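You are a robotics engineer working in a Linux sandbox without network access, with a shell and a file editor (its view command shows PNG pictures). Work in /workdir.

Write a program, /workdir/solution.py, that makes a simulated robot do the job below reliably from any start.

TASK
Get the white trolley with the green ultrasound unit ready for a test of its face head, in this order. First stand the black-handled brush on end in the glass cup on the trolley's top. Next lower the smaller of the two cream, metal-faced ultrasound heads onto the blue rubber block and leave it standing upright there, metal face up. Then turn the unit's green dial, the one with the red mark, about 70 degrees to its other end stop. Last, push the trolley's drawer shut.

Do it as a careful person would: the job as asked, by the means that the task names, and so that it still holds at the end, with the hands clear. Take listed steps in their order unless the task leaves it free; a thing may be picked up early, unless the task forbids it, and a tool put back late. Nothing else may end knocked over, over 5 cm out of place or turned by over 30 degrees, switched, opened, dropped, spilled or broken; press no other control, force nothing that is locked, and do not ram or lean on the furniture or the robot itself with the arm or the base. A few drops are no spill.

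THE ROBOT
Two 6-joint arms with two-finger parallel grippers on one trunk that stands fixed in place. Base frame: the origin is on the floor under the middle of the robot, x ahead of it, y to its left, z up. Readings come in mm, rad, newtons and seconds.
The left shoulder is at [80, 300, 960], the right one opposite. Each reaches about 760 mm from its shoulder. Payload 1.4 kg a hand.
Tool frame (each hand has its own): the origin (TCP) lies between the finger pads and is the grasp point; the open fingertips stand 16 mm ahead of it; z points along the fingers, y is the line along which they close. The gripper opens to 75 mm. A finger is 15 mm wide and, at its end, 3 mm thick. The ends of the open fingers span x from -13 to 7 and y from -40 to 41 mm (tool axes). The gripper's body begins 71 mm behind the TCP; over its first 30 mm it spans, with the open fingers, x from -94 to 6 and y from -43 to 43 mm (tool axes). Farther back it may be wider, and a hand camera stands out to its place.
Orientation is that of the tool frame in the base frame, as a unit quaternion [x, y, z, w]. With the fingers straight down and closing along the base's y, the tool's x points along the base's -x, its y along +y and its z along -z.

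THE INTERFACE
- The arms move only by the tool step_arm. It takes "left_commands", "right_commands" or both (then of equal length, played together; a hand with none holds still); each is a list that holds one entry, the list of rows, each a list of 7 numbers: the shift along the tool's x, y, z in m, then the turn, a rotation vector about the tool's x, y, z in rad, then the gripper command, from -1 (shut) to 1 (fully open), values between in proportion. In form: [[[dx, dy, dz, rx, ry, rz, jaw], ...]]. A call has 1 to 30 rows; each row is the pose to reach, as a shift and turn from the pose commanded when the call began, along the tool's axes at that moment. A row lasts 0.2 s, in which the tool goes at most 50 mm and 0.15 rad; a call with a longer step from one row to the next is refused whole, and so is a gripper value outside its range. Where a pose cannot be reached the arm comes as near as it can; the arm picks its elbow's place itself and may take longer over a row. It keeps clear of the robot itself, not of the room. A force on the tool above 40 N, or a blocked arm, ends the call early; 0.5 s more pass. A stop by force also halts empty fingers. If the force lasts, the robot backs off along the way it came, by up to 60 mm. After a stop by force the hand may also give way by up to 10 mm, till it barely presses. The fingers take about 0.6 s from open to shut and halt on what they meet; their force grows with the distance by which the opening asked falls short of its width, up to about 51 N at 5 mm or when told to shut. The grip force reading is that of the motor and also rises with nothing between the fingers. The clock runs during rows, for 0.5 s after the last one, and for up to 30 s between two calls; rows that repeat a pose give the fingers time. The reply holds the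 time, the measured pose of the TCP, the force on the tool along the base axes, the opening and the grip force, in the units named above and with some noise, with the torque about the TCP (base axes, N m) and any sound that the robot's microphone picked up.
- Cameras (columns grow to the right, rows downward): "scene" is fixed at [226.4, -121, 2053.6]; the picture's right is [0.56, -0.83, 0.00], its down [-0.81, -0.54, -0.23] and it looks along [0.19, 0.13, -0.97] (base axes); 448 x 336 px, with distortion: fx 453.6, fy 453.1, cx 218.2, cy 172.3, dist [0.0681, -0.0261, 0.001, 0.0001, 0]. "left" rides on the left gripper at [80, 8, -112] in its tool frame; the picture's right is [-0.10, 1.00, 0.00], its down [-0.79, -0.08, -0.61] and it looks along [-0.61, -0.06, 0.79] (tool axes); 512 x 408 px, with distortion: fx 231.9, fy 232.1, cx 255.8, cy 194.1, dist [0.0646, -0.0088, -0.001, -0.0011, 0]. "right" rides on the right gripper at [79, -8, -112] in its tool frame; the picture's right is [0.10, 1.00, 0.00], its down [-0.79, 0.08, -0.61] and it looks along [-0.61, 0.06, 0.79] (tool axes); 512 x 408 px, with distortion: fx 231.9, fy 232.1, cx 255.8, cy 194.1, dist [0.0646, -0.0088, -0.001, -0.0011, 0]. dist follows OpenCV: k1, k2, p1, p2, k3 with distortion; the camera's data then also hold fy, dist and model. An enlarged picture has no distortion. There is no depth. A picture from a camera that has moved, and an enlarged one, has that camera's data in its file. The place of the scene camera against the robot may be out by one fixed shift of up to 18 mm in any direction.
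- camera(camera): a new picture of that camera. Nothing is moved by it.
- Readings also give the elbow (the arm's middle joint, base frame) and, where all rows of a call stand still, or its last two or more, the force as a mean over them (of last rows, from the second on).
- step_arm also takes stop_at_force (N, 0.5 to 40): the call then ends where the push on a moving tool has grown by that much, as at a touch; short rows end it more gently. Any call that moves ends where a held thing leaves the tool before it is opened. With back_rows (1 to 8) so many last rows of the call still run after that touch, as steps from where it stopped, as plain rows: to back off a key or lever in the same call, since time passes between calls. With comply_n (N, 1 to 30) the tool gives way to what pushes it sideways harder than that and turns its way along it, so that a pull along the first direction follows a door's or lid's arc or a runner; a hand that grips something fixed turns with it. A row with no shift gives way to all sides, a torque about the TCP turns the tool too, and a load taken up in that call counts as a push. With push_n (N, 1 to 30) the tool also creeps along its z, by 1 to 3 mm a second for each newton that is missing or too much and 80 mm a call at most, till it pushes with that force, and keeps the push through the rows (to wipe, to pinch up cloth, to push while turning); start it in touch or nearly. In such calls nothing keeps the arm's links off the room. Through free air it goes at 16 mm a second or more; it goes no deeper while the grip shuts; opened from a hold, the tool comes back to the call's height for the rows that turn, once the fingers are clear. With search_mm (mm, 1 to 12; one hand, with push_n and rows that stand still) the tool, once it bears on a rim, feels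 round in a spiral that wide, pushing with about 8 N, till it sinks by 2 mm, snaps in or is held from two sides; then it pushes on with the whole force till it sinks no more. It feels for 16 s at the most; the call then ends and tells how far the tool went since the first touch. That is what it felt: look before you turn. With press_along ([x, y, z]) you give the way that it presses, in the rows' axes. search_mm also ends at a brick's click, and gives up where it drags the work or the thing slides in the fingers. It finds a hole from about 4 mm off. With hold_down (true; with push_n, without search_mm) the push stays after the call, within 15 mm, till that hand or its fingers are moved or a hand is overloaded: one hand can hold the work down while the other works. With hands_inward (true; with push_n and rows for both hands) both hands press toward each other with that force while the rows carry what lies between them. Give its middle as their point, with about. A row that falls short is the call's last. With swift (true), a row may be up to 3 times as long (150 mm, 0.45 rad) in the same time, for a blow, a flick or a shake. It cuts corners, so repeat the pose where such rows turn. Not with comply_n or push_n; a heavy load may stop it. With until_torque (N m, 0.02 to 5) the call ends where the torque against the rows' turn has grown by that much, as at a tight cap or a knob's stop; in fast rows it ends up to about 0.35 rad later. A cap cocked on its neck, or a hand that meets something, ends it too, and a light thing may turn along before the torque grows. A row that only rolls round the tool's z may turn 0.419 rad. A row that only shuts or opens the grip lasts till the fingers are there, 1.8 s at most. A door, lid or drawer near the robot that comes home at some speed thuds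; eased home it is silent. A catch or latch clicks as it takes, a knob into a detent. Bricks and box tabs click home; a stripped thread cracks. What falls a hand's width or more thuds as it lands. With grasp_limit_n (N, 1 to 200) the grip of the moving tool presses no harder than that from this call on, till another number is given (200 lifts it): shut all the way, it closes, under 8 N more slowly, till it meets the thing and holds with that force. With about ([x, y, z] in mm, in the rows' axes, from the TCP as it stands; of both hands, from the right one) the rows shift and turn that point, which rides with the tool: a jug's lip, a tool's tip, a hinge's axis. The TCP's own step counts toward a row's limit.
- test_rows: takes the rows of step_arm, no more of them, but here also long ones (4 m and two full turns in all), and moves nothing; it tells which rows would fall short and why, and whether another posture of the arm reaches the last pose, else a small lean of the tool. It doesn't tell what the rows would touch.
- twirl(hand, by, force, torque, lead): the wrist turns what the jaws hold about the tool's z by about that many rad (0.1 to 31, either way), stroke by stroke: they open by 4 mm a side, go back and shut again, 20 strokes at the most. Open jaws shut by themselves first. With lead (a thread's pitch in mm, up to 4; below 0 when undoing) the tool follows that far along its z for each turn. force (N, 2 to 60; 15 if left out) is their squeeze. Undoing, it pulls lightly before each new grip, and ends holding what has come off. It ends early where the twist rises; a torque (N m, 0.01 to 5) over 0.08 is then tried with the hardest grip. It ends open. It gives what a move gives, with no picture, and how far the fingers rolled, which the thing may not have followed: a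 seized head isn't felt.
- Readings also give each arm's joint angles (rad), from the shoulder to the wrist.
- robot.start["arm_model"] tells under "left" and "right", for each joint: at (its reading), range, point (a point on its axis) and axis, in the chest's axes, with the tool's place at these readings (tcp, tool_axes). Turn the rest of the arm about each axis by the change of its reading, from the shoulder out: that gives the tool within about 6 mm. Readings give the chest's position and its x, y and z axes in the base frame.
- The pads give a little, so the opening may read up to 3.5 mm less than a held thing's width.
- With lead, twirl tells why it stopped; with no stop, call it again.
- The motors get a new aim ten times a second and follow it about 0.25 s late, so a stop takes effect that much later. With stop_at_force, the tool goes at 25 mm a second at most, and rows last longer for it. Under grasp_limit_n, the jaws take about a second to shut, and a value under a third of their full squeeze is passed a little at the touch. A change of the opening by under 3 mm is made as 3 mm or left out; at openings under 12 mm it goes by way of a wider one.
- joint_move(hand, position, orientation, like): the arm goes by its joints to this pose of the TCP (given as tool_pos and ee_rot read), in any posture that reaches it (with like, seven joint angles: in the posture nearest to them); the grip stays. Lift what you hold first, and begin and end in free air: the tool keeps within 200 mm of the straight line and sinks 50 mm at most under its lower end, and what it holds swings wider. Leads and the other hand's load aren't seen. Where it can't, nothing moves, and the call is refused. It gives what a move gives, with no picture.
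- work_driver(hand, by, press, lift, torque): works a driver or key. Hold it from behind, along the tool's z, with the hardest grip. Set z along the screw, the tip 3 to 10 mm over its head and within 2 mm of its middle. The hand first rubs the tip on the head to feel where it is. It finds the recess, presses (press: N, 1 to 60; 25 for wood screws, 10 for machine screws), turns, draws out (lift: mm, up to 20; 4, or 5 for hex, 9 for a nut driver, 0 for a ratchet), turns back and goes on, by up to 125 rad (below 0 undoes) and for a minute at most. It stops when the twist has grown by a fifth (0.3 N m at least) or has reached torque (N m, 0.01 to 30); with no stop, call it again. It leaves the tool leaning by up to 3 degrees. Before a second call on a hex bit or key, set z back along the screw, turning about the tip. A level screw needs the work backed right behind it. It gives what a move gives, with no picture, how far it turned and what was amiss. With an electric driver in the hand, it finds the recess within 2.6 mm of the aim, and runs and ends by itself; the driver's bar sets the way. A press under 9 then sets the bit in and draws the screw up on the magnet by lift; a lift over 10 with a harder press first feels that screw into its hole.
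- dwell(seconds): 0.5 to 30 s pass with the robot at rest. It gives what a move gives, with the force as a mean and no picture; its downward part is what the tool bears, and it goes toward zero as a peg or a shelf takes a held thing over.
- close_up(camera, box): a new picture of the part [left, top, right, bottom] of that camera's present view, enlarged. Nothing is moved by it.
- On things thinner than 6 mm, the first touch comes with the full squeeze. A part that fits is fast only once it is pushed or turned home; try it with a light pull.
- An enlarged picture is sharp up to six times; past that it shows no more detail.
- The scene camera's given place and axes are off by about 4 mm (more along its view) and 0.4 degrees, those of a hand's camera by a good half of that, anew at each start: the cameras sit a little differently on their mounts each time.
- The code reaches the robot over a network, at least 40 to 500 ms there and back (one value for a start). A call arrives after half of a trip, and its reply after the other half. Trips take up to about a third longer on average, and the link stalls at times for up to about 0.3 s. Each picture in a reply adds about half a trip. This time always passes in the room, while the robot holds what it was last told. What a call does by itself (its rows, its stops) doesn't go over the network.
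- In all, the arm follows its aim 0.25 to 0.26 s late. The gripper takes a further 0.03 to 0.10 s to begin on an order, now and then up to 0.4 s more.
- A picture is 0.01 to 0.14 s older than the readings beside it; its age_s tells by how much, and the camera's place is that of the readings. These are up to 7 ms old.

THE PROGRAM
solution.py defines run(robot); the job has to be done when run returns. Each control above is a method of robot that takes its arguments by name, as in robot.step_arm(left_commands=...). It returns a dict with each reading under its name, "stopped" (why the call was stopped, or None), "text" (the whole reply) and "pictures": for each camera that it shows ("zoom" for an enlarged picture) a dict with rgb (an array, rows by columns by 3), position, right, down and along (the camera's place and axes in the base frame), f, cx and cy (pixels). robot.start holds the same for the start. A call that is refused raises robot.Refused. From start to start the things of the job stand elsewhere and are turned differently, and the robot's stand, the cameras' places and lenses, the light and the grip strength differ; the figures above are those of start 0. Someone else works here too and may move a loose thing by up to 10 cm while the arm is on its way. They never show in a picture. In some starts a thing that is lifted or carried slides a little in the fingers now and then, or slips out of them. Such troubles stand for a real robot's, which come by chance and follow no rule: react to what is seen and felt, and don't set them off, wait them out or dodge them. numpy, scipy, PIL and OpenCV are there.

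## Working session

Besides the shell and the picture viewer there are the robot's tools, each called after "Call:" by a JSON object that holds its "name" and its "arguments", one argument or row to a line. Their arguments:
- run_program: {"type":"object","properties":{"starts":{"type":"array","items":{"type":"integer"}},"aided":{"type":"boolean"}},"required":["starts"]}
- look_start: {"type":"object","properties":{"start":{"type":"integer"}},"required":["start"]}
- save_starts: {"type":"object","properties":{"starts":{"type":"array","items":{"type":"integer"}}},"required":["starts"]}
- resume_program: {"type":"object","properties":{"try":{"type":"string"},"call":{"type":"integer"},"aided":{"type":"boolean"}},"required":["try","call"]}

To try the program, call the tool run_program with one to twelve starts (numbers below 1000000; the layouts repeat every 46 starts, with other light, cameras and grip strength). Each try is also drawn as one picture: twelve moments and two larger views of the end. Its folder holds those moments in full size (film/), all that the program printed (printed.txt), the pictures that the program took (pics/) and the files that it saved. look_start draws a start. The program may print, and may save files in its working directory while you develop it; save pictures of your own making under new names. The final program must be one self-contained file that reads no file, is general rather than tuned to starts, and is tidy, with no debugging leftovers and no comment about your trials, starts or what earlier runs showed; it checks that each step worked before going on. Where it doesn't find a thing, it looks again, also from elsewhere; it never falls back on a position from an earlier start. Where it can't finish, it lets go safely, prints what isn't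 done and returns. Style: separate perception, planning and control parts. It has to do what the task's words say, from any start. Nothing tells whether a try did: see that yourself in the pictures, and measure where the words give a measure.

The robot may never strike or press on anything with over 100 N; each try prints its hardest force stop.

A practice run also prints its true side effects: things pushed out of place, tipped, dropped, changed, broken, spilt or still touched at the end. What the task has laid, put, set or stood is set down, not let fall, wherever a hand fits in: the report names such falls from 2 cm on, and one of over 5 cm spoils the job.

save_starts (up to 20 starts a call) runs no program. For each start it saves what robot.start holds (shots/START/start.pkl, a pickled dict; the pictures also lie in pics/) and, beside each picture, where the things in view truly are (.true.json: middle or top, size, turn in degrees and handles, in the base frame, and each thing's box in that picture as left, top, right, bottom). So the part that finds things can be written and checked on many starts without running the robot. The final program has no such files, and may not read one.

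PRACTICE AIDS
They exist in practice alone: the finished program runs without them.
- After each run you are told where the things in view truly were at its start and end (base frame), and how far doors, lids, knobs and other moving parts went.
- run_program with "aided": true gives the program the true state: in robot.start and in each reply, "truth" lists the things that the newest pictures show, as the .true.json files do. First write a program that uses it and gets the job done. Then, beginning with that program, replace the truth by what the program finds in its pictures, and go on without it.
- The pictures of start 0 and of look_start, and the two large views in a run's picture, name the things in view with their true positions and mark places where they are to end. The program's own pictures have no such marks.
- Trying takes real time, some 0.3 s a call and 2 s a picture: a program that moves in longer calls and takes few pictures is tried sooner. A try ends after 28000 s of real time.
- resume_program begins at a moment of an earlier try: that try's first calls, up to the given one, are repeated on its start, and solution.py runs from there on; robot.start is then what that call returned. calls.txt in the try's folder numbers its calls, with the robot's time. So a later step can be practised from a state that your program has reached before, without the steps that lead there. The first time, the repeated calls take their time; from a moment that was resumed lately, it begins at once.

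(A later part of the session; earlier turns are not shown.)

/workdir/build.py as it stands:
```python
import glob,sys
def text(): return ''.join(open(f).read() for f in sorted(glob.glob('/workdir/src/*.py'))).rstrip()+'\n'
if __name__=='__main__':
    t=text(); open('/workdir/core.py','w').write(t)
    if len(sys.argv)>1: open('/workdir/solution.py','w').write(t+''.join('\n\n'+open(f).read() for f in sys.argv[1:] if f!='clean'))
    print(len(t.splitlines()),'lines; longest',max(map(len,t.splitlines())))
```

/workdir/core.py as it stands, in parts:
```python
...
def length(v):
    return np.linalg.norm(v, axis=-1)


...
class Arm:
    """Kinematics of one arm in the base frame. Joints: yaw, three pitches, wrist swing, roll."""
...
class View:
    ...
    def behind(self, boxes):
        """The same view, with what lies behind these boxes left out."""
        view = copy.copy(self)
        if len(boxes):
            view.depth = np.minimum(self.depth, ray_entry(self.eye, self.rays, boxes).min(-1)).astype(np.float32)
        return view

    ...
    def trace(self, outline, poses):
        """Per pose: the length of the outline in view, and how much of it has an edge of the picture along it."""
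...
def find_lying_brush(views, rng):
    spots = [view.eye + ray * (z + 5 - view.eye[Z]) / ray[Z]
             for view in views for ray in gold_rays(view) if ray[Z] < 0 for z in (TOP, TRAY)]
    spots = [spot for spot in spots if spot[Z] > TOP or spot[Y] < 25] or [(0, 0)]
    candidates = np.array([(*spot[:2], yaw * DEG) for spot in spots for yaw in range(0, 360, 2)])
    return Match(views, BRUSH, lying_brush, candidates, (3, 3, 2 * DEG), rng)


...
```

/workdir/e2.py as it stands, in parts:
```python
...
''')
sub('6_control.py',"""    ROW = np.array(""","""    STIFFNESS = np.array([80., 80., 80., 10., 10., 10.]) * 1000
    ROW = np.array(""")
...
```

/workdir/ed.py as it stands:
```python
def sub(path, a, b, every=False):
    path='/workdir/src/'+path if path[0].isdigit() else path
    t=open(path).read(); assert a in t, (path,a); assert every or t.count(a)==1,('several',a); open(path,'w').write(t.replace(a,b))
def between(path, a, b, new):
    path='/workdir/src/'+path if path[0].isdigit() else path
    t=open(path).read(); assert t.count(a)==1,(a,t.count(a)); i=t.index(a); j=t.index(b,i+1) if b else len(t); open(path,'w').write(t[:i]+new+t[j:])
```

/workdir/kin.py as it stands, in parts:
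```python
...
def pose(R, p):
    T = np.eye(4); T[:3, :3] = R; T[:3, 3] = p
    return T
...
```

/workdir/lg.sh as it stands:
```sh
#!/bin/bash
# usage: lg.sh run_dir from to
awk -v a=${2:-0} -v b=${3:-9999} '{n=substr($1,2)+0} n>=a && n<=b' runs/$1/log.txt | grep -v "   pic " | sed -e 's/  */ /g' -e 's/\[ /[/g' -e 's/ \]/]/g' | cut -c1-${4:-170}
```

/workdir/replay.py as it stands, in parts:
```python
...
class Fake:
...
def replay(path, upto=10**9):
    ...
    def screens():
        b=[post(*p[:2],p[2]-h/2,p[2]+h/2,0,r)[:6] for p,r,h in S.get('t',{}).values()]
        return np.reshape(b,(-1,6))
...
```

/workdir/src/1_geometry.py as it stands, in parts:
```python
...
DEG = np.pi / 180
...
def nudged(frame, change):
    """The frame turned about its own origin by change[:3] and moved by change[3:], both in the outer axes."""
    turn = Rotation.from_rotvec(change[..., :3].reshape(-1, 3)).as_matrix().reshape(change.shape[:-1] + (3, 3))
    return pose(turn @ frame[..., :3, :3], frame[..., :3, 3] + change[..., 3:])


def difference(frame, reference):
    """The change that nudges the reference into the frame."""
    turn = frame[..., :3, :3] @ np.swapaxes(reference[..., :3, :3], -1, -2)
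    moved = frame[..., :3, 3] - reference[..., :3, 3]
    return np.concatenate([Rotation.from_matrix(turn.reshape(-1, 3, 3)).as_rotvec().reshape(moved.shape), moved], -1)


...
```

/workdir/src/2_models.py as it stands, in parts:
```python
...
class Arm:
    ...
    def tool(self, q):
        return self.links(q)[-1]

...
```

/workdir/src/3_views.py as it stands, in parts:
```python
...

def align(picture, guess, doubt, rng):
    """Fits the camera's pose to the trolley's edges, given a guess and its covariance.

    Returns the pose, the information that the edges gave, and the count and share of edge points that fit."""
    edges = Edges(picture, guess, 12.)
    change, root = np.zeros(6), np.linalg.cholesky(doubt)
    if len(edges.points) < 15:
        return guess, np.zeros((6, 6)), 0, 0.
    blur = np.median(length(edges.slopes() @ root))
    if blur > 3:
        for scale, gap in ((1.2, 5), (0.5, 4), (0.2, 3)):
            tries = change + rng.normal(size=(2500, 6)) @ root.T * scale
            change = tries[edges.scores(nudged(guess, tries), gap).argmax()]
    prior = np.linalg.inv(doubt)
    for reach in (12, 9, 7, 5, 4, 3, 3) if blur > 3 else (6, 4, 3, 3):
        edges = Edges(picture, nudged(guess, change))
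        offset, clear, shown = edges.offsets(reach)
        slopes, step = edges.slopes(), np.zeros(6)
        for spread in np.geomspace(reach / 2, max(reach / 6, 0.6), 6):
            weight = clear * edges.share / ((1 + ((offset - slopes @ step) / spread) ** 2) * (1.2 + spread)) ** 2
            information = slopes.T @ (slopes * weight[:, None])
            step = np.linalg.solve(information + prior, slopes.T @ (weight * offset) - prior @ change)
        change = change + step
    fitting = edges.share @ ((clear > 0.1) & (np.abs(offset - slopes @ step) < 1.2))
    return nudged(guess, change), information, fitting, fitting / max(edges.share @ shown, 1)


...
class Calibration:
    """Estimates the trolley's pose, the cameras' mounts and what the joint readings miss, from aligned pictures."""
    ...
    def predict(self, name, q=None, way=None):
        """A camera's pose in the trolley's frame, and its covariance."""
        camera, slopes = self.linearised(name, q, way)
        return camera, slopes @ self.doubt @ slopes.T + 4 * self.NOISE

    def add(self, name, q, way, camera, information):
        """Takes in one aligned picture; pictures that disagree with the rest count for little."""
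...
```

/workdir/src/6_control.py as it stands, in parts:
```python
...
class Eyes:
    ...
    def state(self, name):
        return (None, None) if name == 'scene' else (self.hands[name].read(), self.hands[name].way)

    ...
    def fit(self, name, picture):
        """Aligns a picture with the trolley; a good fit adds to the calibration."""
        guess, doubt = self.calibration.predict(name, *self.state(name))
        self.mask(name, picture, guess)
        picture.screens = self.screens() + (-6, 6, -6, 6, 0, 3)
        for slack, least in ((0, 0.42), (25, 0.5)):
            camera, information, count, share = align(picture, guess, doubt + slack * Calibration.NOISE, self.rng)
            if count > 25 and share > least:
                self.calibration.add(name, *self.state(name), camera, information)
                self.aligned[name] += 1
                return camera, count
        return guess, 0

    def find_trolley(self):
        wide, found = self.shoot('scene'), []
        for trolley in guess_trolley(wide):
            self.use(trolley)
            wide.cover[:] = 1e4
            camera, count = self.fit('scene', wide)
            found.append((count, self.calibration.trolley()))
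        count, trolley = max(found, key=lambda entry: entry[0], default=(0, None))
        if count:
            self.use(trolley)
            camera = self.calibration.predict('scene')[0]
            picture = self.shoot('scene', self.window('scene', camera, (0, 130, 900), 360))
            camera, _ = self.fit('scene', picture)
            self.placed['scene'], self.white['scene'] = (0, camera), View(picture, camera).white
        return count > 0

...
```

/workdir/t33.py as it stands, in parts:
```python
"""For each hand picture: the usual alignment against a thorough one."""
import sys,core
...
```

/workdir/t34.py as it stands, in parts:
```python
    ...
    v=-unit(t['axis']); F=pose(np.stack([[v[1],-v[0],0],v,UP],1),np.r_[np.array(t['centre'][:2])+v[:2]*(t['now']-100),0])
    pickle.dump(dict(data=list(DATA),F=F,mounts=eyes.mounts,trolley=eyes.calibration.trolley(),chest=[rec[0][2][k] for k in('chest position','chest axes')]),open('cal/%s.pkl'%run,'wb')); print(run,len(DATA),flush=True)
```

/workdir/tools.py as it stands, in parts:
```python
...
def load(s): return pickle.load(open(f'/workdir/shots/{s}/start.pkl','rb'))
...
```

```bash
cd /workdir && python - <<'EOF'
from ed import *
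between('6_control.py',"        for slack, least in ((0, 0.42), (25, 0.5)):","    def find_trolley(self):",'''        best = Alignment(guess, None, 0, 0)
        for slack, least in ((0, 0.42), (60, 0.5)):
            found = align(picture, guess, doubt + slack * Calibration.NOISE, self.rng)
            if found.count > max(25, 1.2 * best.count) and found.share > least:
                best = found
            if best.share > 0.75:
                break
        if best.count:
            self.calibration.add(name, *self.state(name), best.camera, best.information)
            self.aligned[name] += 1
        return best.camera, best.count

''')
sub('3_views.py',"def align(picture, guess, doubt, rng):","Alignment = namedtuple('Alignment', 'camera information count share')\n\n\ndef align(picture, guess, doubt, rng):")
sub('3_views.py',"        return guess, np.zeros((6, 6)), 0, 0.\n","        return Alignment(guess, np.zeros((6, 6)), 0, 0.)\n")
sub('3_views.py',"    return nudged(guess, change), information, fitting, fitting / max(edges.share @ shown, 1)","    return Alignment(nudged(guess, change), information, fitting, fitting / max(edges.share @ shown, 1))")
EOF
python build.py; cat > t41.py <<'EOF'
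"""The program's alignments against the thorough ones."""
import sys,core
from replay import *
np.set_printoptions(precision=1,suppress=True,linewidth=220); cv2.setNumThreads(1)
A=[]; _a=core.align
def al(*a): r=_a(*a); A.append((r,a[1])); return r
core.align=al
for run in sys.argv[1:]:
    D={d['k']:d for d in pickle.load(open('cal/%s.pkl'%run,'rb'))['data']}; n=0; two=0
    for k,name,v,eyes in replay('runs/'+run):
        if A and name!='scene':
            n+=1; two+=len(A)>1; d=D.get(k); cam=v.picture.pose; chi=-1
            if d: m=difference(cam,d['cam']); chi=m@d['info']@np.linalg.inv(np.eye(6)+4*Calibration.NOISE@d['info'])@m
            if chi>10 or max(r.share for r,_ in A)<.6 or d is None:
                print(' ',run,k,name,[('%d %.2f'%(r.count,r.share)) for r,_ in A],'thorough',d and '%d %.2f'%(d['n'],d['f']),'chi %.0f'%chi,'moved',difference(cam,A[0][1])*([1/DEG]*3+[1]*3))
        A.clear()
    print(run,n,'retries',two,flush=True)
EOF
export OMP_NUM_THREADS=1; (python t41.py 020_start65 021_start100 021_start107 021_start113 021_start130 022_start101 023_start138 023_start140 > /tmp/a.txt 2>&1 &); python t41.py 023_start141 023_start142 023_start143 023_start144 023_start145 023_start148 023_start150 023_start157; sleep 8; cat /tmp/a.txt
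```

```text
2082 lines; longest 120
  023_start141 14 left ['121 0.56', '119 0.55'] thorough 122 0.56 chi 0 moved [-0.2  0.  -0.2 -0.6 -1.  -0.8]
  023_start141 22 left ['17 0.80', '17 0.80'] thorough None chi -1 moved [0. 0. 0. 0. 0. 0.]
  023_start141 50 left ['19 0.43', '26 0.57'] thorough 26 0.57 chi 0 moved [ 0.1 -0.1 -0.  -1.7  0.5  1.4]
  023_start141 56 left ['11 0.68', '11 0.68'] thorough None chi -1 moved [0. 0. 0. 0. 0. 0.]
  023_start141 58 right ['16 0.63', '19 0.74'] thorough None chi -1 moved [0. 0. 0. 0. 0. 0.]
023_start141 27 retries 11
  023_start142 22 left ['9 0.62', '10 0.66'] thorough None chi -1 moved [0. 0. 0. 0. 0. 0.]
  023_start142 73 right ['2 0.08', '11 0.42'] thorough None chi -1 moved [0. 0. 0. 0. 0. 0.]
  023_start142 112 right ['89 0.53', '93 0.55'] thorough 94 0.56 chi 0 moved [-0.1 -0.   0.  -0.5 -0.4 -1.1]
  023_start142 118 left ['20 0.80', '20 0.81'] thorough None chi -1 moved [0. 0. 0. 0. 0. 0.]
023_start142 26 retries 10
  023_start143 21 left ['9 0.64', '9 0.64'] thorough None chi -1 moved [0. 0. 0. 0. 0. 0.]
  023_start143 89 right ['75 0.42', '87 0.49'] thorough None chi -1 moved [-0.  -0.  -0.  -0.6 -0.9 -0.4]
  023_start143 95 left ['18 0.81', '18 0.79'] thorough None chi -1 moved [0. 0. 0. 0. 0. 0.]
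023_start143 23 retries 11
  023_start144 11 left ['62 0.52', '67 0.55'] thorough 69 0.57 chi 3 moved [ 0.2  0.3 -0.  -1.1  0.9 -0.9]
  023_start144 22 left ['8 0.62', '8 0.62'] thorough None chi -1 moved [0. 0. 0. 0. 0. 0.]
  023_start144 70 right ['19 0.77', '20 0.81'] thorough None chi -1 moved [0. 0. 0. 0. 0. 0.]
  023_start144 113 left ['16 0.70', '16 0.70'] thorough None chi -1 moved [0. 0. 0. 0. 0. 0.]
023_start144 26 retries 15
  023_start145 21 left ['9 0.66', '9 0.66'] thorough None chi -1 moved [0. 0. 0. 0. 0. 0.]
  023_start145 88 right ['84 0.57', '85 0.58'] thorough 89 0.61 chi 0 moved [ 0.  -0.  -0.   0.3  0.2  0.1]
  023_start145 94 left ['19 0.81', '19 0.81'] thorough None chi -1 moved [0. 0. 0. 0. 0. 0.]
023_start145 23 retries 12
  023_start148 21 left ['11 0.71', '12 0.78'] thorough None chi -1 moved [0. 0. 0. 0. 0. 0.]
  023_start148 35 right ['19 0.47', '20 0.49'] thorough 26 0.63 chi 1 moved [0. 0. 0. 0. 0. 0.]
  023_start148 69 right ['15 0.60', '14 0.56'] thorough None chi -1 moved [0. 0. 0. 0. 0. 0.]
  023_start148 109 right ['90 0.60', '91 0.60'] thorough 92 0.61 chi 1 moved [ 0.  -0.1  0.  -0.6 -0.8 -0. ]
  023_start148 115 left ['19 0.75', '18 0.72'] thorough None chi -1 moved [0. 0. 0. 0. 0. 0.]
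023_start148 26 retries 13
  023_start150 21 left ['11 0.81', '12 0.88'] thorough None chi -1 moved [0. 0. 0. 0. 0. 0.]
  023_start150 52 right ['20 0.77', '21 0.78'] thorough None chi -1 moved [0. 0. 0. 0. 0. 0.]
  023_start150 90 right ['76 0.44', '81 0.48'] thorough 94 0.55 chi 0 moved [-0.1 -0.  -0.   1.2 -0.4 -2.6]
  023_start150 97 left ['19 0.81', '19 0.83'] thorough None chi -1 moved [0. 0. 0. 0. 0. 0.]
023_start150 23 retries 12
  023_start157 34 left ['7 0.28', '0 0.00'] thorough None chi -1 moved [0. 0. 0. 0. 0. 0.]
  023_start157 36 right ['15 0.69', '16 0.74'] thorough None chi -1 moved [0. 0. 0. 0. 0. 0.]
  023_start157 41 left ['8 0.32', '19 0.72'] thorough None chi -1 moved [0. 0. 0. 0. 0. 0.]
  023_start157 46 left ['0 0.00', '3 0.23'] thorough None chi -1 moved [0. 0. 0. 0. 0. 0.]
  023_start157 53 left ['6 0.26', '18 0.78'] thorough None chi -1 moved [0. 0. 0. 0. 0. 0.]
  023_start157 58 left ['6 0.15', '29 0.68'] thorough None chi -1 moved [ 0.1 -0.2  0.2  0.2  2.   2.6]
  023_start157 71 left ['13 0.27', '32 0.67'] thorough None chi -1 moved [-0.  -0.1 -0.1  0.  -1.7  0.7]
  023_start157 80 left ['13 0.32', '32 0.73'] thorough None chi -1 moved [-0.1 -0.   0.1  0.   1.2  0.5]
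  023_start157 97 left ['0 0.00', '0 0.00'] thorough None chi -1 moved [0. 0. 0. 0. 0. 0.]
  023_start157 102 left ['7 0.17', '13 0.32'] thorough 31 0.71 chi 5 moved [0. 0. 0. 0. 0. 0.]
  023_start157 107 left ['0 0.00', '5 0.28'] thorough None chi -1 moved [0. 0. 0. 0. 0. 0.]
  023_start157 114 left ['3 0.10', '12 0.34'] thorough 26 0.74 chi 7 moved [0. 0. 0. 0. 0. 0.]
023_start157 26 retries 18
  020_start65 30 left ['6 0.23', '11 0.43'] thorough None chi -1 moved [0. 0. 0. 0. 0. 0.]
  020_start65 33 left ['1 0.12', '1 0.12'] thorough None chi -1 moved [0. 0. 0. 0. 0. 0.]
020_start65 24 retries 8
  021_start100 21 left ['16 0.80', '16 0.82'] thorough None chi -1 moved [0. 0. 0. 0. 0. 0.]
  021_start100 49 left ['30 0.44', '34 0.50'] thorough 42 0.58 chi 3 moved [-0.1 -0.1  0.  -0.   0.3  0.2]
  021_start100 56 left ['9 0.62', '9 0.66'] thorough None chi -1 moved [0. 0. 0. 0. 0. 0.]
  021_start100 58 right ['2 0.13', '10 0.47'] thorough None chi -1 moved [0. 0. 0. 0. 0. 0.]
021_start100 26 retries 15
  021_start107 99 left ['84 0.54', '84 0.54'] thorough None chi -1 moved [ 0.   0.   0.   0.1  0.  -0.5]
  021_start107 114 left ['86 0.52', '87 0.53'] thorough None chi -1 moved [ 0.   0.   0.  -0.2  0.2 -0.3]
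  021_start107 128 left ['92 0.55', '96 0.57'] thorough 96 0.58 chi 0 moved [ 0.   0.   0.   0.2  0.2 -0.1]
021_start107 28 retries 12
  021_start113 21 left ['8 0.57', '9 0.60'] thorough None chi -1 moved [0. 0. 0. 0. 0. 0.]
  021_start113 52 right ['15 0.84', '15 0.84'] thorough None chi -1 moved [0. 0. 0. 0. 0. 0.]
  021_start113 99 left ['20 0.80', '20 0.82'] thorough None chi -1 moved [0. 0. 0. 0. 0. 0.]
021_start113 23 retries 13
  021_start130 11 left ['70 0.57', '69 0.57'] thorough 73 0.60 chi 1 moved [ 0.4 -0.  -0.  -1.9  1.5 -0.8]
  021_start130 22 left ['14 0.58', '20 0.86'] thorough None chi -1 moved [0. 0. 0. 0. 0. 0.]
  021_start130 36 right ['32 0.52', '29 0.47'] thorough None chi -1 moved [ 0.  -0.   0.  -0.5 -0.4  0.1]
  021_start130 50 right ['8 1.00', '8 1.00'] thorough None chi -1 moved [0. 0. 0. 0. 0. 0.]
  021_start130 74 right ['51 0.61', '63 0.77'] thorough 72 0.93 chi 11 moved [-0.1 -0.   0.1 -3.5  0.6 -0.1]
  021_start130 89 right ['81 0.49', '94 0.57'] thorough 91 0.57 chi 3 moved [ 0.  -0.   0.1 -0.8  0.3  1.5]
021_start130 23 retries 9
  022_start101 21 left ['14 0.77', '14 0.77'] thorough None chi -1 moved [0. 0. 0. 0. 0. 0.]
  022_start101 60 right ['34 0.57', '33 0.55'] thorough None chi -1 moved [-0.  -0.   0.  -0.  -0.3 -0.2]
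  022_start101 74 right ['13 0.56', '14 0.60'] thorough None chi -1 moved [0. 0. 0. 0. 0. 0.]
  022_start101 102 left ['38 0.54', '42 0.59'] thorough 48 0.69 chi 7 moved [0.  0.  0.1 0.1 0.6 0.1]
022_start101 24 retries 6
  023_start138 22 left ['8 0.57', '8 0.60'] thorough None chi -1 moved [0. 0. 0. 0. 0. 0.]
  023_start138 46 left ['28 0.77'] thorough 34 0.96 chi 10 moved [-0.   0.   0.  -0.3 -0.  -0.1]
  023_start138 92 right ['70 0.41', '71 0.42'] thorough None chi -1 moved [0. 0. 0. 0. 0. 0.]
  023_start138 98 left ['16 0.75', '17 0.79'] thorough None chi -1 moved [0. 0. 0. 0. 0. 0.]
023_start138 25 retries 10
  023_start140 21 left ['12 0.62', '16 0.78'] thorough None chi -1 moved [0. 0. 0. 0. 0. 0.]
  023_start140 56 left ['8 0.60', '8 0.58'] thorough None chi -1 moved [0. 0. 0. 0. 0. 0.]
  023_start140 58 right ['13 0.57', '22 1.00'] thorough None chi -1 moved [0. 0. 0. 0. 0. 0.]
023_start140 26 retries 12
```

```bash
cd /workdir && cat src/4_things.py
```

```text
# ======================================================================================================================
# Perception: the things, found by matching coloured shapes
# ======================================================================================================================

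def ramp(value, none, full):
    return np.clip((value - none) / (full - none), 0, 1)


class View:
    """A picture whose camera pose is known, read as how well each pixel fits each named tint."""

    def __init__(self, picture, camera, white=None):
        picture.pose, self.picture, self.eye = camera, picture, camera[:3, 3]
        self.rays = picture.rays(np.dstack(np.meshgrid(*[np.arange(n) for n in picture.size])), camera)
        entry = ray_entry(self.eye, self.rays, SOLIDS)
        solid, depth = entry.argmin(-1), entry.min(-1)
        shown = depth < picture.cover
        self.depth = np.minimum(picture.cover, depth).astype(np.float32)
        self.before_unit = (shown & (solid == 0)).astype(np.float32)
        pale = picture.colour[shown & (solid >= 1) & (solid <= 4)]
        if white is None or len(pale) > 2000:
            pale = pale if len(pale) > 100 else picture.colour.reshape(-1, 3)
            white = np.median(pale[pale[:, 0] >= np.percentile(pale[:, 0], 60)], 0)
        self.white, self.tints = white, {}

    def behind(self, boxes):
        """The same view, with what lies behind these boxes left out."""
        view = copy.copy(self)
        if len(boxes):
            view.depth = np.minimum(self.depth, ray_entry(self.eye, self.rays, boxes).min(-1)).astype(np.float32)
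        return view

    def tint(self, name):
        if name not in self.tints:
            light, green, blue = np.moveaxis(self.picture.colour - self.white, 2, 0)
            tinged = ramp(green, .025, .06)
            self.tints[name] = {
                'plain': lambda: (1 - tinged) * ramp(np.abs(blue + .02), .2, .1) * ramp(light, -1.2, -.8),
                'sage': lambda: tinged * ramp(np.abs(blue), .2, .1),
                'blue': lambda: ramp(blue, .12, .26),
                'amber': lambda: ramp(blue, -.1, -.2) * ramp(green, -.035, -.01) * ramp(light, -.2, -.4),
                'clear': lambda: 1 - self.tint('amber'),
                'gold': lambda: ramp(blue, -.15, -.32) * ramp(green, .025, .055),
                'hair': lambda: ramp(blue, -.06, -.14) * ramp(light, -.8, -.5),
                'dark': lambda: ramp(self.hollows(light), .15, .55) * (1 - tinged) * ramp(blue, -.45, -.25),
                'black': lambda: ramp(light, -.5, -1.),
                'pale': lambda: 1 - self.tint('black'),
                'red': lambda: ramp(blue, -.15, -.4) * ramp(green, .12, .04)}[name]().astype(np.float32)
        return self.tints[name]

    def hollows(self, light):
        """How much darker each pixel is than its surroundings, for things up to a finger wide."""
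        near = np.percentile(self.depth[self.depth > 0], 10)
        size = int(np.clip(26 * self.picture.f / near, 7, 90)) | 1
        return cv2.morphologyEx(light, cv2.MORPH_BLACKHAT, np.ones((size, size), np.uint8))

    def compare(self, patches, poses, most):
        """Per pose and patch: area that faces the camera, area in view, area of the right tint, and evidence."""
        eyes, sums = carry(inverse(poses), [self.eye]), []
        for name, points, normals, area in patches:
            stride = max(round(sum(len(patch[1]) for patch in patches) / most), 1)
            points, normals = points[::stride], normals[::stride]
            pixels, depth = self.picture.project(points, inverse(poses) @ self.picture.pose)
            front = np.maximum((normals * unit(eyes - points)).sum(-1), 0) * area * stride
            shown = front * (sample(self.depth, pixels, False) > depth - 6) * (depth > 20)
            right = shown * sample(self.tint(name), pixels)
            telling = float(name != 'clear')
            if name in ('sage', 'plain'):
                before_unit = sample(self.before_unit, pixels)
                telling = 1 - before_unit if name == 'sage' else before_unit
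            sums.append([front.sum(-1), shown.sum(-1), right.sum(-1), (right * (1 + telling) - shown).sum(-1)])
        return np.array(sums)

    def trace(self, outline, poses):
        """Per pose: the length of the outline in view, and how much of it has an edge of the picture along it."""
        points, tangents, lengths = outline.seen_from(carry(inverse(poses), [self.eye]))
        cameras = inverse(poses) @ self.picture.pose
        pixels, depth = self.picture.project(points, cameras)
        across = unit(self.picture.project(points + tangents, cameras)[0] - pixels)[..., ::-1] * (1, -1)
        for side in (-3.5, 3.5):
            lengths = lengths * (sample(self.depth, pixels + side * across, False) > depth - 8) * (depth > 20)
        sharp = 0
        for gap in (1, 3):
            inner, outer = (sample(self.picture.colour, pixels + side * across) for side in (-gap, gap))
            step = length((inner - outer) * np.float32([1, 3, 1.5]))
            sharp = sharp + step / (step + 0.12) / 2
        return np.array([lengths.sum(-1), (lengths * sharp).sum(-1)])

    def evidence(self, shape, poses, most):
        total = self.compare(shape.patches, poses, most)[:, 3].sum(0)
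        return total + np.array([-9, 30]) @ self.trace(shape.outline, poses) if shape.outline else total


class Match:
    """The pose of a shape that best explains some views, out of a family of poses."""

    def __init__(self, views, shape, place, candidates, steps, rng, reluctance=0.):
        def evidence(values, most):
            parts = np.array_split(values, len(values) * (most + 400) // 400000 + 1)
            found = [weights @ [view.evidence(shape, place(*part.T), most) for view in views] for part in parts]
            return np.concatenate(found) - reluctance * length(values / steps)

        middle = place(*candidates.T)[:, :3, 3].mean(0)
        weights = np.array([1 / (1 + (length(view.eye - middle) / 350) ** 2) for view in views])
        scores, results = evidence(candidates, 250), []
        for _ in range(3):
            values = candidates[scores.argmax()]
            scores[(np.abs(candidates - values) < 3.5 * np.array(steps)).all(1)] = -np.inf
            spread = np.diag(np.square(steps, dtype=float))
            for _ in range(2 + 2 * len(steps)):
                tries = rng.multivariate_normal(values, spread, 30 * len(steps) + 10)
                better = tries[np.argsort(-evidence(tries, 1000))[:2 * len(steps) + 3]] - values
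                values, spread = values + better.mean(0), 0.3 * spread + 0.7 * better.T @ better / len(better)
            results.append((evidence(values[None], 5000)[0], values))
        self.score, self.values = max(results, key=lambda result: result[0])
        self.pose = place(*self.values)
        sums = np.array([view.compare(shape.patches, self.pose[None], 5000)[..., 0] for view in views])
        tints = np.array([patch[0] for patch in shape.patches])
        front, shown, right = np.stack([sums[:, tints == name, :3].sum(1) for name in dict.fromkeys(tints)], 1).T
        self.shown = (shown / (front + 1e-6)).max(1)
        self.fit = right @ weights / (shown @ weights + 1e-6)
        if shape.outline:
            shown, sharp = np.array([view.trace(shape.outline, self.pose[None])[:, 0] for view in views]).T
            self.shown = np.r_[self.shown, shown.max() / 400]
            self.fit = np.r_[self.fit, sharp @ weights / (shown @ weights + 1e-6)]

    def sure(self, shown, fit):
        """Whether enough of each tint and of the outline is in view, and enough of that looks right."""
        return bool((self.shown >= shown).all() and (self.fit >= fit).all())


def standing(x, y, yaw=0., z=TOP):
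    return shift(x, y, z) @ spin(Z, yaw)


def free_spots(step, radius):
    """Places on the trolley's top, beside or before the unit, for the middle of a thing."""
    spots = grid(np.arange(BOARD[0], BOARD[1], step), np.arange(BOARD[2], BOARD[3], step))
    return spots[(spots[:, X] < UNIT[0] - radius) | (spots[:, Y] < UNIT[2] - radius)]


def find_head(views, rng, z=TOP):
    return Match(views, HEAD, lambda x, y: standing(x, y, 0., z), free_spots(5, 15), (4, 4), rng)


def find_fallen_head(views, rng):
    def place(x, y, yaw):
        return shift(x, y, ground(y) + 21.5) @ spin(Z, yaw) @ spin(Y, 85.6 * DEG) @ shift(z=-80)

    spots = np.r_[free_spots(12, 15), grid(np.arange(-220, 221, 12), np.arange(-176, -16, 12))]
    candidates = np.concatenate([np.c_[spots, np.full(len(spots), yaw * DEG)] for yaw in range(0, 360, 15)])
    return Match(views, HEAD, place, candidates, (6, 6, 8 * DEG), rng)


def find_cup(views, rng):
    return Match(views, CUP, standing, free_spots(8, 25), (6, 6), rng)


def find_block(views, rng):
    spots = free_spots(10, 35)
    candidates = np.concatenate([np.c_[spots, np.full(len(spots), yaw * DEG)] for yaw in (-30, 0, 30)])
    return Match(views, BLOCK, standing, candidates, (7, 7, 10 * DEG), rng)


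def lying_brush(x, y, yaw):
    """The brush with its ferrule over a point and its bristles pointing that way."""
    z = ground(y - (FERRULE - BRUSH_LENGTH / 2) * np.sin(yaw)) + 5
    return shift(x, y, z) @ spin(Z, yaw) @ spin(Y, np.pi / 2) @ shift(z=-FERRULE)


def gold_rays(view):
    """Rays from the camera to the largest golden patches."""
    _, _, stats, middles = cv2.connectedComponentsWithStats((view.tint('gold') > .5).astype(np.uint8))
    largest = 1 + np.argsort(-stats[1:, cv2.CC_STAT_AREA])[:8]
    return view.picture.rays(middles[largest], view.picture.pose)


def find_lying_brush(views, rng):
    spots = [view.eye + ray * (z + 5 - view.eye[Z]) / ray[Z]
             for view in views for ray in gold_rays(view) if ray[Z] < 0 for z in (TOP, TRAY)]
    spots = [spot for spot in spots if spot[Z] > TOP or spot[Y] < 25] or [(0, 0)]
    candidates = np.array([(*spot[:2], yaw * DEG) for spot in spots for yaw in range(0, 360, 2)])
    return Match(views, BRUSH, lying_brush, candidates, (3, 3, 2 * DEG), rng)


def find_held(views, shape, tool, held, rng):
    """A thing between the fingers, which may have slid along the pads and pivoted on them."""
    def place(x, y, z, turn):
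        return tool @ shift(x, y, z + 8) @ spin(Y, turn) @ shift(z=-8) @ held

    candidates = grid(np.arange(-24, 25, 4), [0], np.arange(-8, 25, 4), np.arange(-30, 31, 3) * DEG)
    return Match(views, shape, place, candidates, (3, 1, 3, 2 * DEG), rng, 25)


def find_standing_brush(views, cup, bristles_down, rng):
    """The brush from a point of the cup's floor up through a point of its mouth."""
    def inside(x, y, z, radius):
        pull = radius / np.maximum(np.hypot(x, y), radius)
        return vectors(x * pull, y * pull, z)

    def place(x, y, mouth_x, mouth_y):
        foot, mouth = inside(x, y, CUP_FLOOR + 2, 27), inside(mouth_x, mouth_y, CUP_HEIGHT, 31)
        return cup @ facing(foot, mouth - foot, (1, 0, 0)) @ brush_end(bristles_down)

    x, y, around = grid(*[np.arange(-24, 25, 8)] * 2, np.arange(0, 360, 10) * DEG).T
    candidates = np.c_[x, y, 26 * np.cos(around), 26 * np.sin(around)][np.hypot(x, y) < 28]
    return Match(views, BRUSH, place, candidates, (5, 5, 3, 3), rng)


def brush_end(bristles_down):
    """The brush's frame moved to the end that goes into the cup."""
    return shift(z=BRUSH_LENGTH) @ spin(X, np.pi) if bristles_down else np.eye(4)


def on_front(point, turn=0.):
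    """A frame on the trolley's front: z toward the viewer, y up and then turned clockwise."""
    return pose(place=point) @ spin(X, np.pi / 2) @ spin(Z, -turn)


def find_mark(views):
    """How far clockwise from upright the dial's red mark points, by the most frontal view that shows all of it."""
    for view in sorted(views, key=lambda view: -unit(DIAL - view.eye)[Y]):
        sight = unit(DIAL - view.eye)
        depth = (DIAL[Y] - view.eye[Y]) / np.maximum(view.rays[..., Y], 1e-3)
        spots = view.eye + view.rays * depth[..., None] - DIAL
        red = (view.tint('red') > .5) & (length(spots) < 25) & (view.depth > depth - 15)
        if sight[Y] > 0.2 and red.sum() > 20:
            smear = MARK_HEIGHT * sight[[X, Z]] / sight[Y]
            squares, axes = np.linalg.eigh(12 * np.cov(spots[red][:, [X, Z]].T) - np.outer(smear, smear))
            if squares[0] < 4.5 ** 2 and 7 ** 2 < squares[1] < 13 ** 2:
                return np.arctan(axes[0, 1] / axes[1, 1])
    return None


def find_drawer(views, rng):
    return Match(views, DRAWER_KNOB, lambda out: on_front(KNOB - vectors(0, out, 0)),
                 grid(np.arange(-6, DRAWER_TRAVEL, 2)), [2], rng)
```

```bash
cd /workdir && ./lg.sh 023_start157 25 120 150 | grep -v "align\|plan_view\|settle\|travel" | head -70; python replay.py runs/023_start157 34 41 46 58 71 97
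```

```text
[27] find_drawer Match(v[102.86] z708 s[99 99] f[83 99] e627) 
[30] find_lying_brush Match(v[86.55, 11.14, -0.0] z770 s[99 99 99 80] f[97 94 99 83] e2469) 6.4s
[30] plan_brush_shift None 
[32] grip (28.0,) left at [-384. 158.3 1040.] w28.3 F[-1. -0.7 -2.4] 2.2s
[34] find_lying_brush Match(v[79.63, 3.67, 6.28] z770 s[95 47 70 46] f[98 59 77 77] e1898) 
[34] PRINT Setback: the brush is not where it was
[38] find_lying_brush Match(v[82.25, 3.11, -0.0] z770 s[99 99 99 80] f[93 58 68 75] e1716) 2.9s
[38] plan_brush_shift None 
[39] grip (28.0,) left at [-34.5 -10.7 852.] w28.3 F[0.9 -0.3 1.7] 4.6s
[41] find_lying_brush Match(v[80.07, 2.46, -0.01] z770 s[99 99 99 55] f[98 70 82 80] e2345) 
[45] line left at [-28.4 -8.3 795.] miss [-1.7 0.4 -5.5] [0.2 0.6 -0.2] w28.3 F[6.9 -2.6 -1.7] 10.1s
[46] find_lying_brush Match(v[76.98, 2.76, -0.0] z770 s[99 99 99 45] f[98 49 40 75] e1812) 
[47] line left at [-24.1 -4.9 786.2] miss [0.9 -0.2 4.6] [-0.1 -0.4 -0.2] w28.3 F[-1.4 0.1 2.9] 4.1s
[48] grip (15,) left at [-23.7 -5.2 785.9] w15.4 F[-1. -0.4 2.3] 2.1s
[49] TRUE mask brush ((48, 11, 770), 0, 0)
[49] line left at [-24.1 -5.3 782.8] miss [0.8 -0.6 1.2] [-0.3 -0.2 -0.3] w15.4 F[-7.1 1.6 3.2] 3.5s
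[50] TRUE mask brush ((49, 15, 770), -1, 0)
[50] grip (0, 35) left at [-27.3 -3. 777.4] w0.0 F[-2.4 0.9 3.] 2.6s
[50] PRINT Setback: the brush is not in the fingers
[51] TRUE mask brush ((49, 22, 770), -9, 0)
[51] grip (28.0,) left at [-27.5 5.5 784.5] w27.7 F[1.1 0.2 3.9] 
[55] find_lying_brush Match(v[80.09, 7.1, 6.11] z770 s[77 99 99 49] f[90 61 67 80] e2011) 3.3s
[55] plan_brush_shift None 
[56] grip (28.0,) left at [-53. -16.2 817.6] w28.0 F[6.6 -1.7 -2.] 4.6s
[58] find_lying_brush Match(v[44.18, -1.13, 2.54] z655 s[98 3 0 42] f[30 0 0 51] e518) 
[58] PRINT Setback: the brush is not where it was
[61] find_lying_brush Match(v[126.8, 92.96, 0.26] z770 s[45 0 0 16] f[50 0 0 63] e33) 
[67] find_lying_brush Match(v[87.21, 16.35, 6.12] z770 s[99 99 99 80] f[96 89 72 81] e1249) 5.6s
[67] plan_brush_shift None 
[69] grip (28.0,) left at [-380.2 163.1 1038.7] w28.0 F[2.7 0. 1.4] 
[71] find_lying_brush Match(v[86.93, 16.45, 6.13] z770 s[37 0 1 13] f[99 0 76 82] e613) 
[71] PRINT Setback: the brush is not where it was
[77] find_lying_brush Match(v[89.55, 15.28, 6.13] z770 s[99 99 99 80] f[96 94 99 84] e351) 4.8s
[77] plan_brush_shift None 
[78] grip (28.0,) left at [-384.7 164.7 1039.] w28.0 F[3. 0. 1.6] 4.5s
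[80] find_lying_brush Match(v[91.32, 18.39, 6.17] z770 s[32 51 93 14] f[93 38 70 78] e578) 
[80] PRINT Setback: the brush is not where it was
[85] find_lying_brush Match(v[89.77, 15.32, -0.15] z770 s[99 99 99 80] f[96 94 99 84] e347) 4.8s
[85] plan_brush_shift None 
[85] plan_brush_drag Plan(c5.2 clr8 p[-28.3 2.8 827.5] z[66.4 66.4 -34.2]) 
[85] plan_brush_drag None 
[86] grip (0,) left at [-387. 161.1 1035.1] w0.0 F[1.6 0.7 1.3] 6.0s
[90] find_lying_brush Match(v[88.96, 14.61, 6.12] z770 s[88 99 99 66] f[97 79 99 82] e1836) 
[90] plan_brush_drag Plan(c5.3 clr8 p[-29. 3. 827.5] z[66.4 66.4 -34.2]) 
[90] plan_brush_drag None 
[91] grip (0,) left at [-28.5 -28.9 832.] w0.0 F[-2.9 1.9 1.5] 3.6s
[93] line left at [-29. 20.7 793.3] miss [-0. 0.7 1.8] [0.1 -0.3 -0.] w0.0 F[0.1 -1.6 2.2] 3.3s
[94] line left at [-26.2 26.7 782.7] miss [2.7 -1.3 8.3] [0.1 -0.8 -0.1] w0.0 F[-0.4 -1.7 0.5] 3.5s
[95] TRUE mask brush ((49, 21, 770), -9, 0)
[95] line left at [-30.9 3.8 771.5] miss [-1.9 1.8 -5.] [-0. 0.5 0.] w0.0 F[-5. 2.7 4.4] 6.6s
[96] line left at [-30.8 4.4 822.9] miss [-1.8 1.4 -4.6] [0.4 0.8 0.1] w0.0 F[7.7 -2.9 -4.3] 4.0s
[99] find_lying_brush Match(v[89.54, 14.84, 6.13] z770 s[78 99 99 63] f[97 94 99 84] e289) 3.4s
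[99] plan_brush_shift None 
[100] grip (28.0,) left at [-30.9 4.3 823.2] w28.0 F[3.2 -1.3 -2.2] 5.1s
[102] find_lying_brush Match(v[89.18, 16.35, 6.14] z770 s[48 74 99 23] f[97 74 89 82] e1155) 
[106] line left at [-28.3 15.4 795.9] miss [-1.1 1.7 -3.3] [0.1 0.1 -0.] w28.0 F[5.8 -2.3 0.1] 12.0s
[107] find_lying_brush Match(v[97.0, 14.34, 6.15] z770 s[39 99 99 22] f[96 71 67 80] e1057) 
[108] line left at [-16.4 8.2 796.6] miss [-1.3 -8.4 15.8] [0.5 -0.2 -0.9] w27.8 F[-7.6 -0.9 5.1] 6.3s
[109] TRUE mask brush ((50, 26, 770), -13, 0)
[109] grip (15,) left at [-11.8 16.2 794.4] w15.8 F[-1.7 0.3 2.3] 2.6s
[110] line left at [-11.1 15.8 791.] miss [4. -0.7 10.3] [0.3 -1.7 0.1] w15.6 F[-0.6 -1.7 6.1] 3.1s
[111] TRUE mask brush ((52, 31, 770), -15, 0)
[111] grip (0, 35) left at [-11.4 13.4 785.7] w0.0 F[3.1 -2.3 5.] 3.2s
[111] PRINT Setback: the brush is not in the fingers
[112] TRUE mask brush ((52, 34, 770), -18, 0)
[112] grip (28.0,) left at [-10. 22. 794.4] w27.6 F[3.5 -0.5 5.8] 2.4s
[116] find_lying_brush Match(v[93.39, 19.16, 5.95] z770 s[73 99 99 46] f[98 85 87 82] e2794) 2.4s
[116] plan_brush_shift None 
[116] plan_brush_drag None 
[116] plan_brush_drag None 
```

View /workdir/view.png

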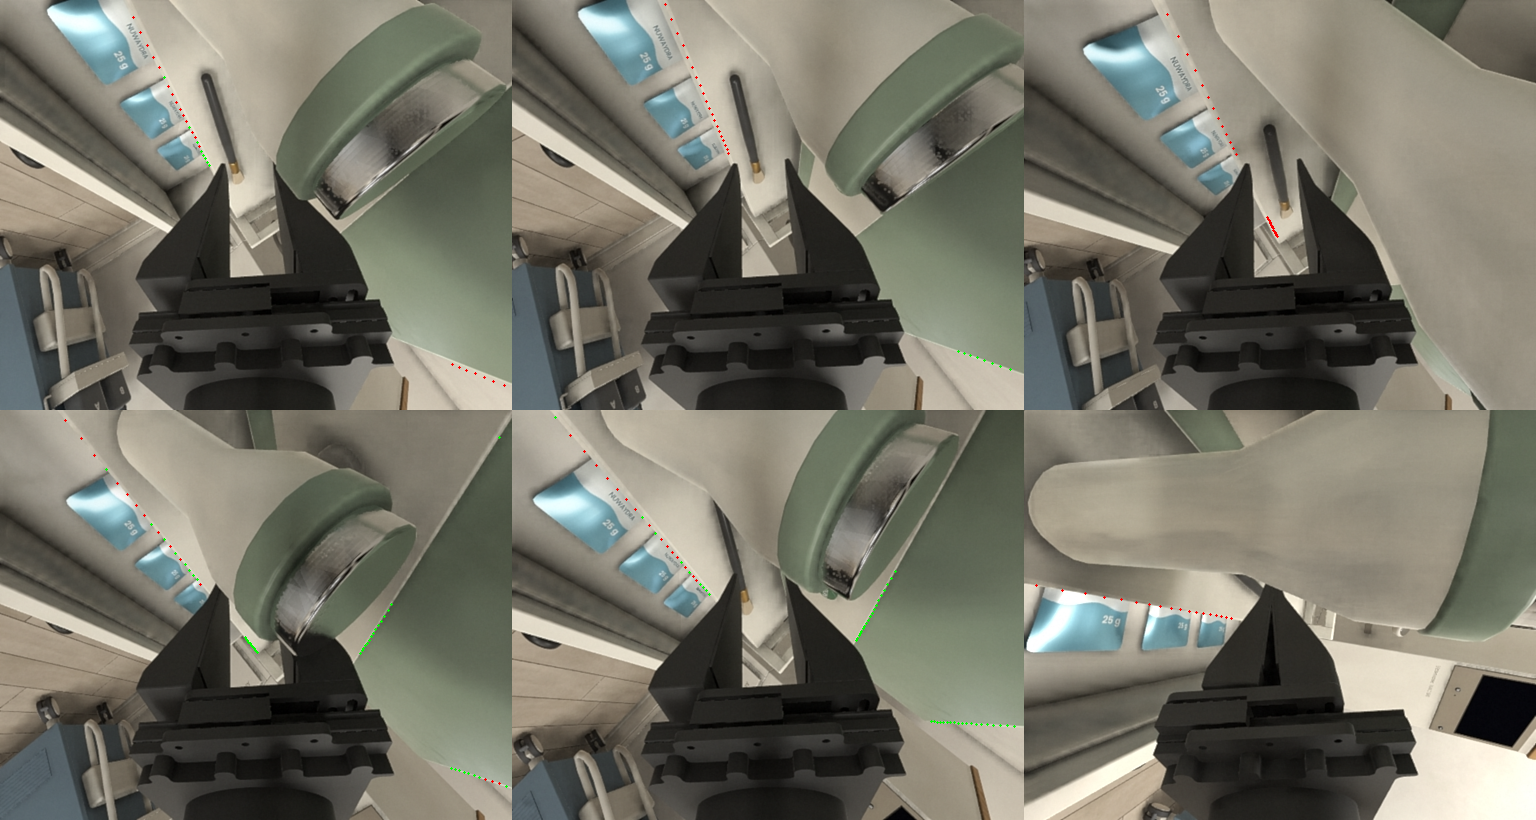

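```bash
cd /workdir && cat > t42.py <<'EOF'
import sys
from replay import *
np.set_printoptions(precision=2,suppress=True,linewidth=220)
want=list(map(int,sys.argv[2:]))
for k,name,v,eyes in replay('runs/'+sys.argv[1],max(want)):
    if k in want:
        m=find_lying_brush([v.behind(eyes.screens())],eyes.rng); h=eyes.hands[name]
        print(k,name,m.values,m.shown,m.fit,'handle end',m.pose[:3,3],'tool',h.tool()[:3,3],'sd',np.sqrt(np.diag(eyes.calibration.predict(name,*eyes.state(name))[1]))*([1/DEG]*3+[1]*3))
EOF
python t42.py 023_start157 34 41 46 53 71 80 102 107 114
```

```text
34 left [76.51 10.08  0.  ] [0.8  0.55 0.77 0.33] [0.98 0.77 0.91 0.82] handle end [-51.49   9.87 770.  ] tool [-37.81  -4.36 852.07] sd [0.29 0.31 0.24 1.8  2.41 2.08]
41 left [78.5   6.52  6.27] [1.   1.   1.   0.52] [0.98 0.73 0.87 0.82] handle end [-49.49   7.74 770.  ] tool [-42.15 -17.07 848.41] sd [0.28 0.32 0.24 1.83 2.39 2.19]
46 left [72.11  6.64  6.28] [0.89 1.   1.   0.34] [0.98 0.55 0.56 0.8 ] handle end [-55.89   7.3  770.  ] tool [-32.17  -4.78 795.17] sd [0.29 0.32 0.25 1.94 2.48 2.22]
53 left [77.28 10.94  6.13] [0.61 1.   1.   0.32] [0.97 0.7  0.73 0.82] handle end [-49.24  30.36 770.  ] tool [-56.82 -12.63 817.34] sd [0.29 0.31 0.24 1.91 2.38 2.2 ]
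71 left [93.2  17.67  6.17] [0.32 0.4  0.8  0.12] [0.95 0.27 0.69 0.8 ] handle end [-33.96  32.29 770.  ] tool [-40.58  -0.93 854.11] sd [0.23 0.22 0.22 1.55 1.4  1.18]
80 left [113.92  23.11   1.68] [0.86 0.   0.   0.52] [0.49 0.   0.   0.49] handle end [ 127.64 -104.15  655.  ] tool [-43.2   -1.79 850.29] sd [0.21 0.21 0.21 1.5  1.33 1.17]
102 left [87.84 15.1   6.12] [0.45 0.79 1.   0.24] [0.99 0.88 0.96 0.83] handle end [-38.51  35.63 770.  ] tool [-44.7   -5.69 848.22] sd [0.2  0.2  0.19 1.44 1.25 1.15]
107 left [89.99 13.08  6.13] [0.22 1.   1.   0.17] [0.97 0.71 0.77 0.81] handle end [-36.56  32.29 770.  ] tool [-33.65  14.39 795.27] sd [0.2  0.22 0.19 1.49 1.25 1.24]
114 left [93.51 19.02  5.95] [0.67 1.   1.   0.43] [0.99 0.87 0.89 0.83] handle end [-27.28  61.35 770.  ] tool [-39.56 -10.13 819.94] sd [0.2  0.21 0.19 1.47 1.24 1.25]
```

```bash
cd /workdir && cat > t43.py <<'EOF'
import pickle,glob
from core import *
np.set_printoptions(precision=1,suppress=True,linewidth=220)
arms={s:Arm(s) for s in('left','right')}
for f in sorted(glob.glob('cal/*.pkl')):
    n=int(f.split('start')[1][:-4])%46
    if n not in(15,16,19,24,0,1,2,3): continue
    D=pickle.load(open(f,'rb')); c=Calibration(D['F'],arms,D['mounts']); cnt=dict(left=0,right=0,scene=0); row={'left':'','right':''}
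    for d in D['data'][:40]:
        s=d['name']
        if s!='scene' and cnt[s]<9:
            cam,P=c.predict(s,d['q'],d['way']); c.add(s,d['q'],d['way'],d['cam'],d['info'])
            row[s]+=' n%d'%d['n'] if cnt[s]<3 else ' %.1f/%.1f'%(np.sqrt(np.trace(P[3:,3:])),length((c.predict(s,d['q'],d['way'])[0]-cam)[:3,3]))
        else: c.add(s,d['q'],d['way'],d['cam'],d['info'])
        cnt[s]+=1
    print(f[4:-4],n,'L',row['left'],'| R',row['right'])
EOF
OMP_NUM_THREADS=1 python t43.py
```

```text
014_start16 16 L  n202 n127 n198 3.7/0.9 3.1/4.0 2.4/1.3 3.5/1.3 2.7/0.2 2.6/0.2 | R  n207 n179 n168 5.4/0.3 4.1/0.8 3.5/1.7 3.7/3.9 3.1/0.9 4.4/0.1
015_start0 0 L  n199 n78 n184 3.2/2.0 2.3/2.1 3.1/0.8 3.5/0.9 2.8/0.7 3.0/0.1 | R  n259 n198 n229 3.4/1.3 3.7/0.8 3.5/0.1 2.7/0.4 3.3/0.1 3.4/0.7
015_start2 2 L  n192 n91 n149 3.6/1.3 3.0/0.9 3.0/0.6 2.6/0.3 2.4/0.5 2.3/0.5 | R  n271 n197 n235 4.1/0.7 3.4/1.3 2.4/0.5 3.2/0.1 3.0/0.8 3.0/0.1
016_start19 19 L  n187 n117 n125 4.2/2.9 3.5/1.8 2.8/3.2 2.6/0.3 3.3/0.6 3.2/0.2 | R  n133 n157 n211 4.3/1.5 3.1/2.9 3.2/1.8 3.0/1.4
016_start3 3 L  n181 n69 n118 3.4/0.5 2.8/0.3 2.5/0.3 2.9/2.2 2.6/0.3 3.4/1.4 | R  n188 n198 n244 3.6/1.0 3.5/2.5 2.5/0.5 2.2/0.2 2.1/0.1 2.0/0.1
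017_start19 19 L  n191 n118 n125 4.3/2.9 3.7/0.4 3.2/1.6 3.7/2.6 2.9/0.2 2.8/0.3 | R  n141 n155 n207 4.2/1.5 4.6/1.1 2.9/0.7 4.1/0.2 2.8/1.5 2.8/0.4
017_start24 24 L  n217 n124 n183 3.8/2.0 3.0/2.1 2.6/2.2 2.2/0.9 2.9/0.4 2.7/1.7 | R  n226 n124 n192 3.7/1.2 4.7/0.3
018_start47 1 L  n208 n84 n190 | R  n233 n207 n211 3.4/0.9 4.0/7.7 2.4/0.8 2.7/2.7 2.2/1.4 2.1/1.1
019_start19 19 L  n191 n119 n126 4.2/2.8 3.2/2.5 2.5/1.3 3.5/0.4 2.4/0.7 2.4/1.1 | R  n139 n154 n209 4.3/0.8 4.6/1.0
019_start24 24 L  n216 n124 n178 3.8/1.5 3.0/1.7 3.2/3.0 2.8/0.9 2.8/0.3 2.5/0.4 | R  n224 n126 n196 5.0/1.3 3.3/0.4 3.9/0.7 4.3/0.2 3.0/1.4
020_start19 19 L  n190 n117 n124 4.2/3.0 3.9/2.0 3.3/0.4 3.1/0.7 3.0/0.2 2.9/0.1 | R  n134 n153 n208 4.3/1.1 3.3/1.2 3.2/1.0 4.0/0.2 2.7/0.2 3.6/0.1
020_start61 15 L  n200 n52 n169 4.3/1.9 3.1/1.3 3.7/1.2 2.8/0.5 2.9/0.5 2.7/0.2 | R  n208 n67 n187 3.4/0.3 3.6/0.7 3.0/0.9 2.6/0.3 2.6/0.5 2.5/0.6
020_start65 19 L  n197 n128 n119 4.3/1.9 3.6/1.2 2.9/0.4 2.7/1.6 2.4/0.7 2.2/0.2 | R  n129 n145 n204 5.0/0.6 3.6/1.9 4.5/0.2 3.2/1.1
021_start107 15 L  n219 n63 n174 4.0/1.6 3.0/1.6 2.3/1.4 3.4/1.0 2.8/0.5 2.5/0.3 | R  n206 n61 n252 4.7/1.3 3.6/0.9 4.3/0.0
021_start108 16 L  n201 n134 n196 3.6/1.4 3.2/4.7 2.5/1.5 3.6/2.1 2.8/0.3 2.7/0.6 | R  n219 n176 n186 5.2/0.7 3.7/2.1 4.6/0.1
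023_start138 0 L  n200 n74 n183 3.3/2.8 2.3/2.5 3.6/2.2 3.0/0.8 2.6/0.1 2.5/0.3 | R  n249 n201 n230 3.4/2.2 3.6/0.5 2.9/0.8 3.4/2.1 3.0/0.8 3.1/0.1
023_start139 1 L  n203 n77 n182 3.2/0.9 2.8/0.1 2.6/0.1 2.5/1.0 2.3/0.1 2.3/0.3 | R  n232 n201 n230 3.4/1.3 4.0/7.9 2.5/1.8 3.6/3.2 2.8/1.6 2.3/1.8
023_start140 2 L  n198 n77 n117 3.6/0.9 3.0/0.3 2.7/0.6 2.4/0.3 2.4/0.3 2.2/0.2 | R  n263 n146 n258 3.3/0.7 4.0/2.0 2.3/0.4 3.0/2.5 2.9/0.7 2.7/0.5
023_start141 3 L  n189 n80 n122 3.9/0.8 3.2/0.6 2.7/0.5 2.6/0.3 2.4/0.2 2.3/0.1 | R  n192 n207 n240 3.4/0.2 3.9/2.6 2.5/0.3 3.3/2.1 2.8/1.1 2.5/0.8
023_start157 19 L  n194 n126 n137 5.0/1.7 3.9/0.5 3.7/0.4 3.6/0.2 3.9/5.3 2.8/1.6 | R  n136 n141 n216 4.5/1.2 3.6/1.0 4.3/0.5
```

```bash
cd /workdir && python - <<'EOF'
import pickle
for r in('018_start47',):
    D=pickle.load(open('cal/%s.pkl'%r,'rb')); print([(d['k'],int(d['n']),round(d['f'],2),[round(float(x),2) for x in d['first']]) for d in D['data'] if d['name']=='right'])
EOF
python t41.py 018_start47
```

```text
[(17, 233, np.float64(0.88), [231.7, 0.87]), (19, 207, np.float64(0.9), [206.66, 0.9]), (21, 211, np.float64(0.83), [198.41, 0.79]), (27, 201, np.float64(0.95), [200.4, 0.94]), (34, 87, np.float64(0.84), [80.0, 0.77]), (36, 60, np.float64(0.71), [55.95, 0.66]), (42, 139, np.float64(0.87), [98.88, 0.6]), (47, 81, np.float64(0.76), [49.0, 0.46]), (49, 54, np.float64(0.69), [18.0, 0.23]), (63, 25, np.float64(0.85), [2.84, 0.09])]
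  018_start47 22 left ['9 0.70', '8 0.66'] thorough None chi -1 moved [0. 0. 0. 0. 0. 0.]
018_start47 14 retries 8
```

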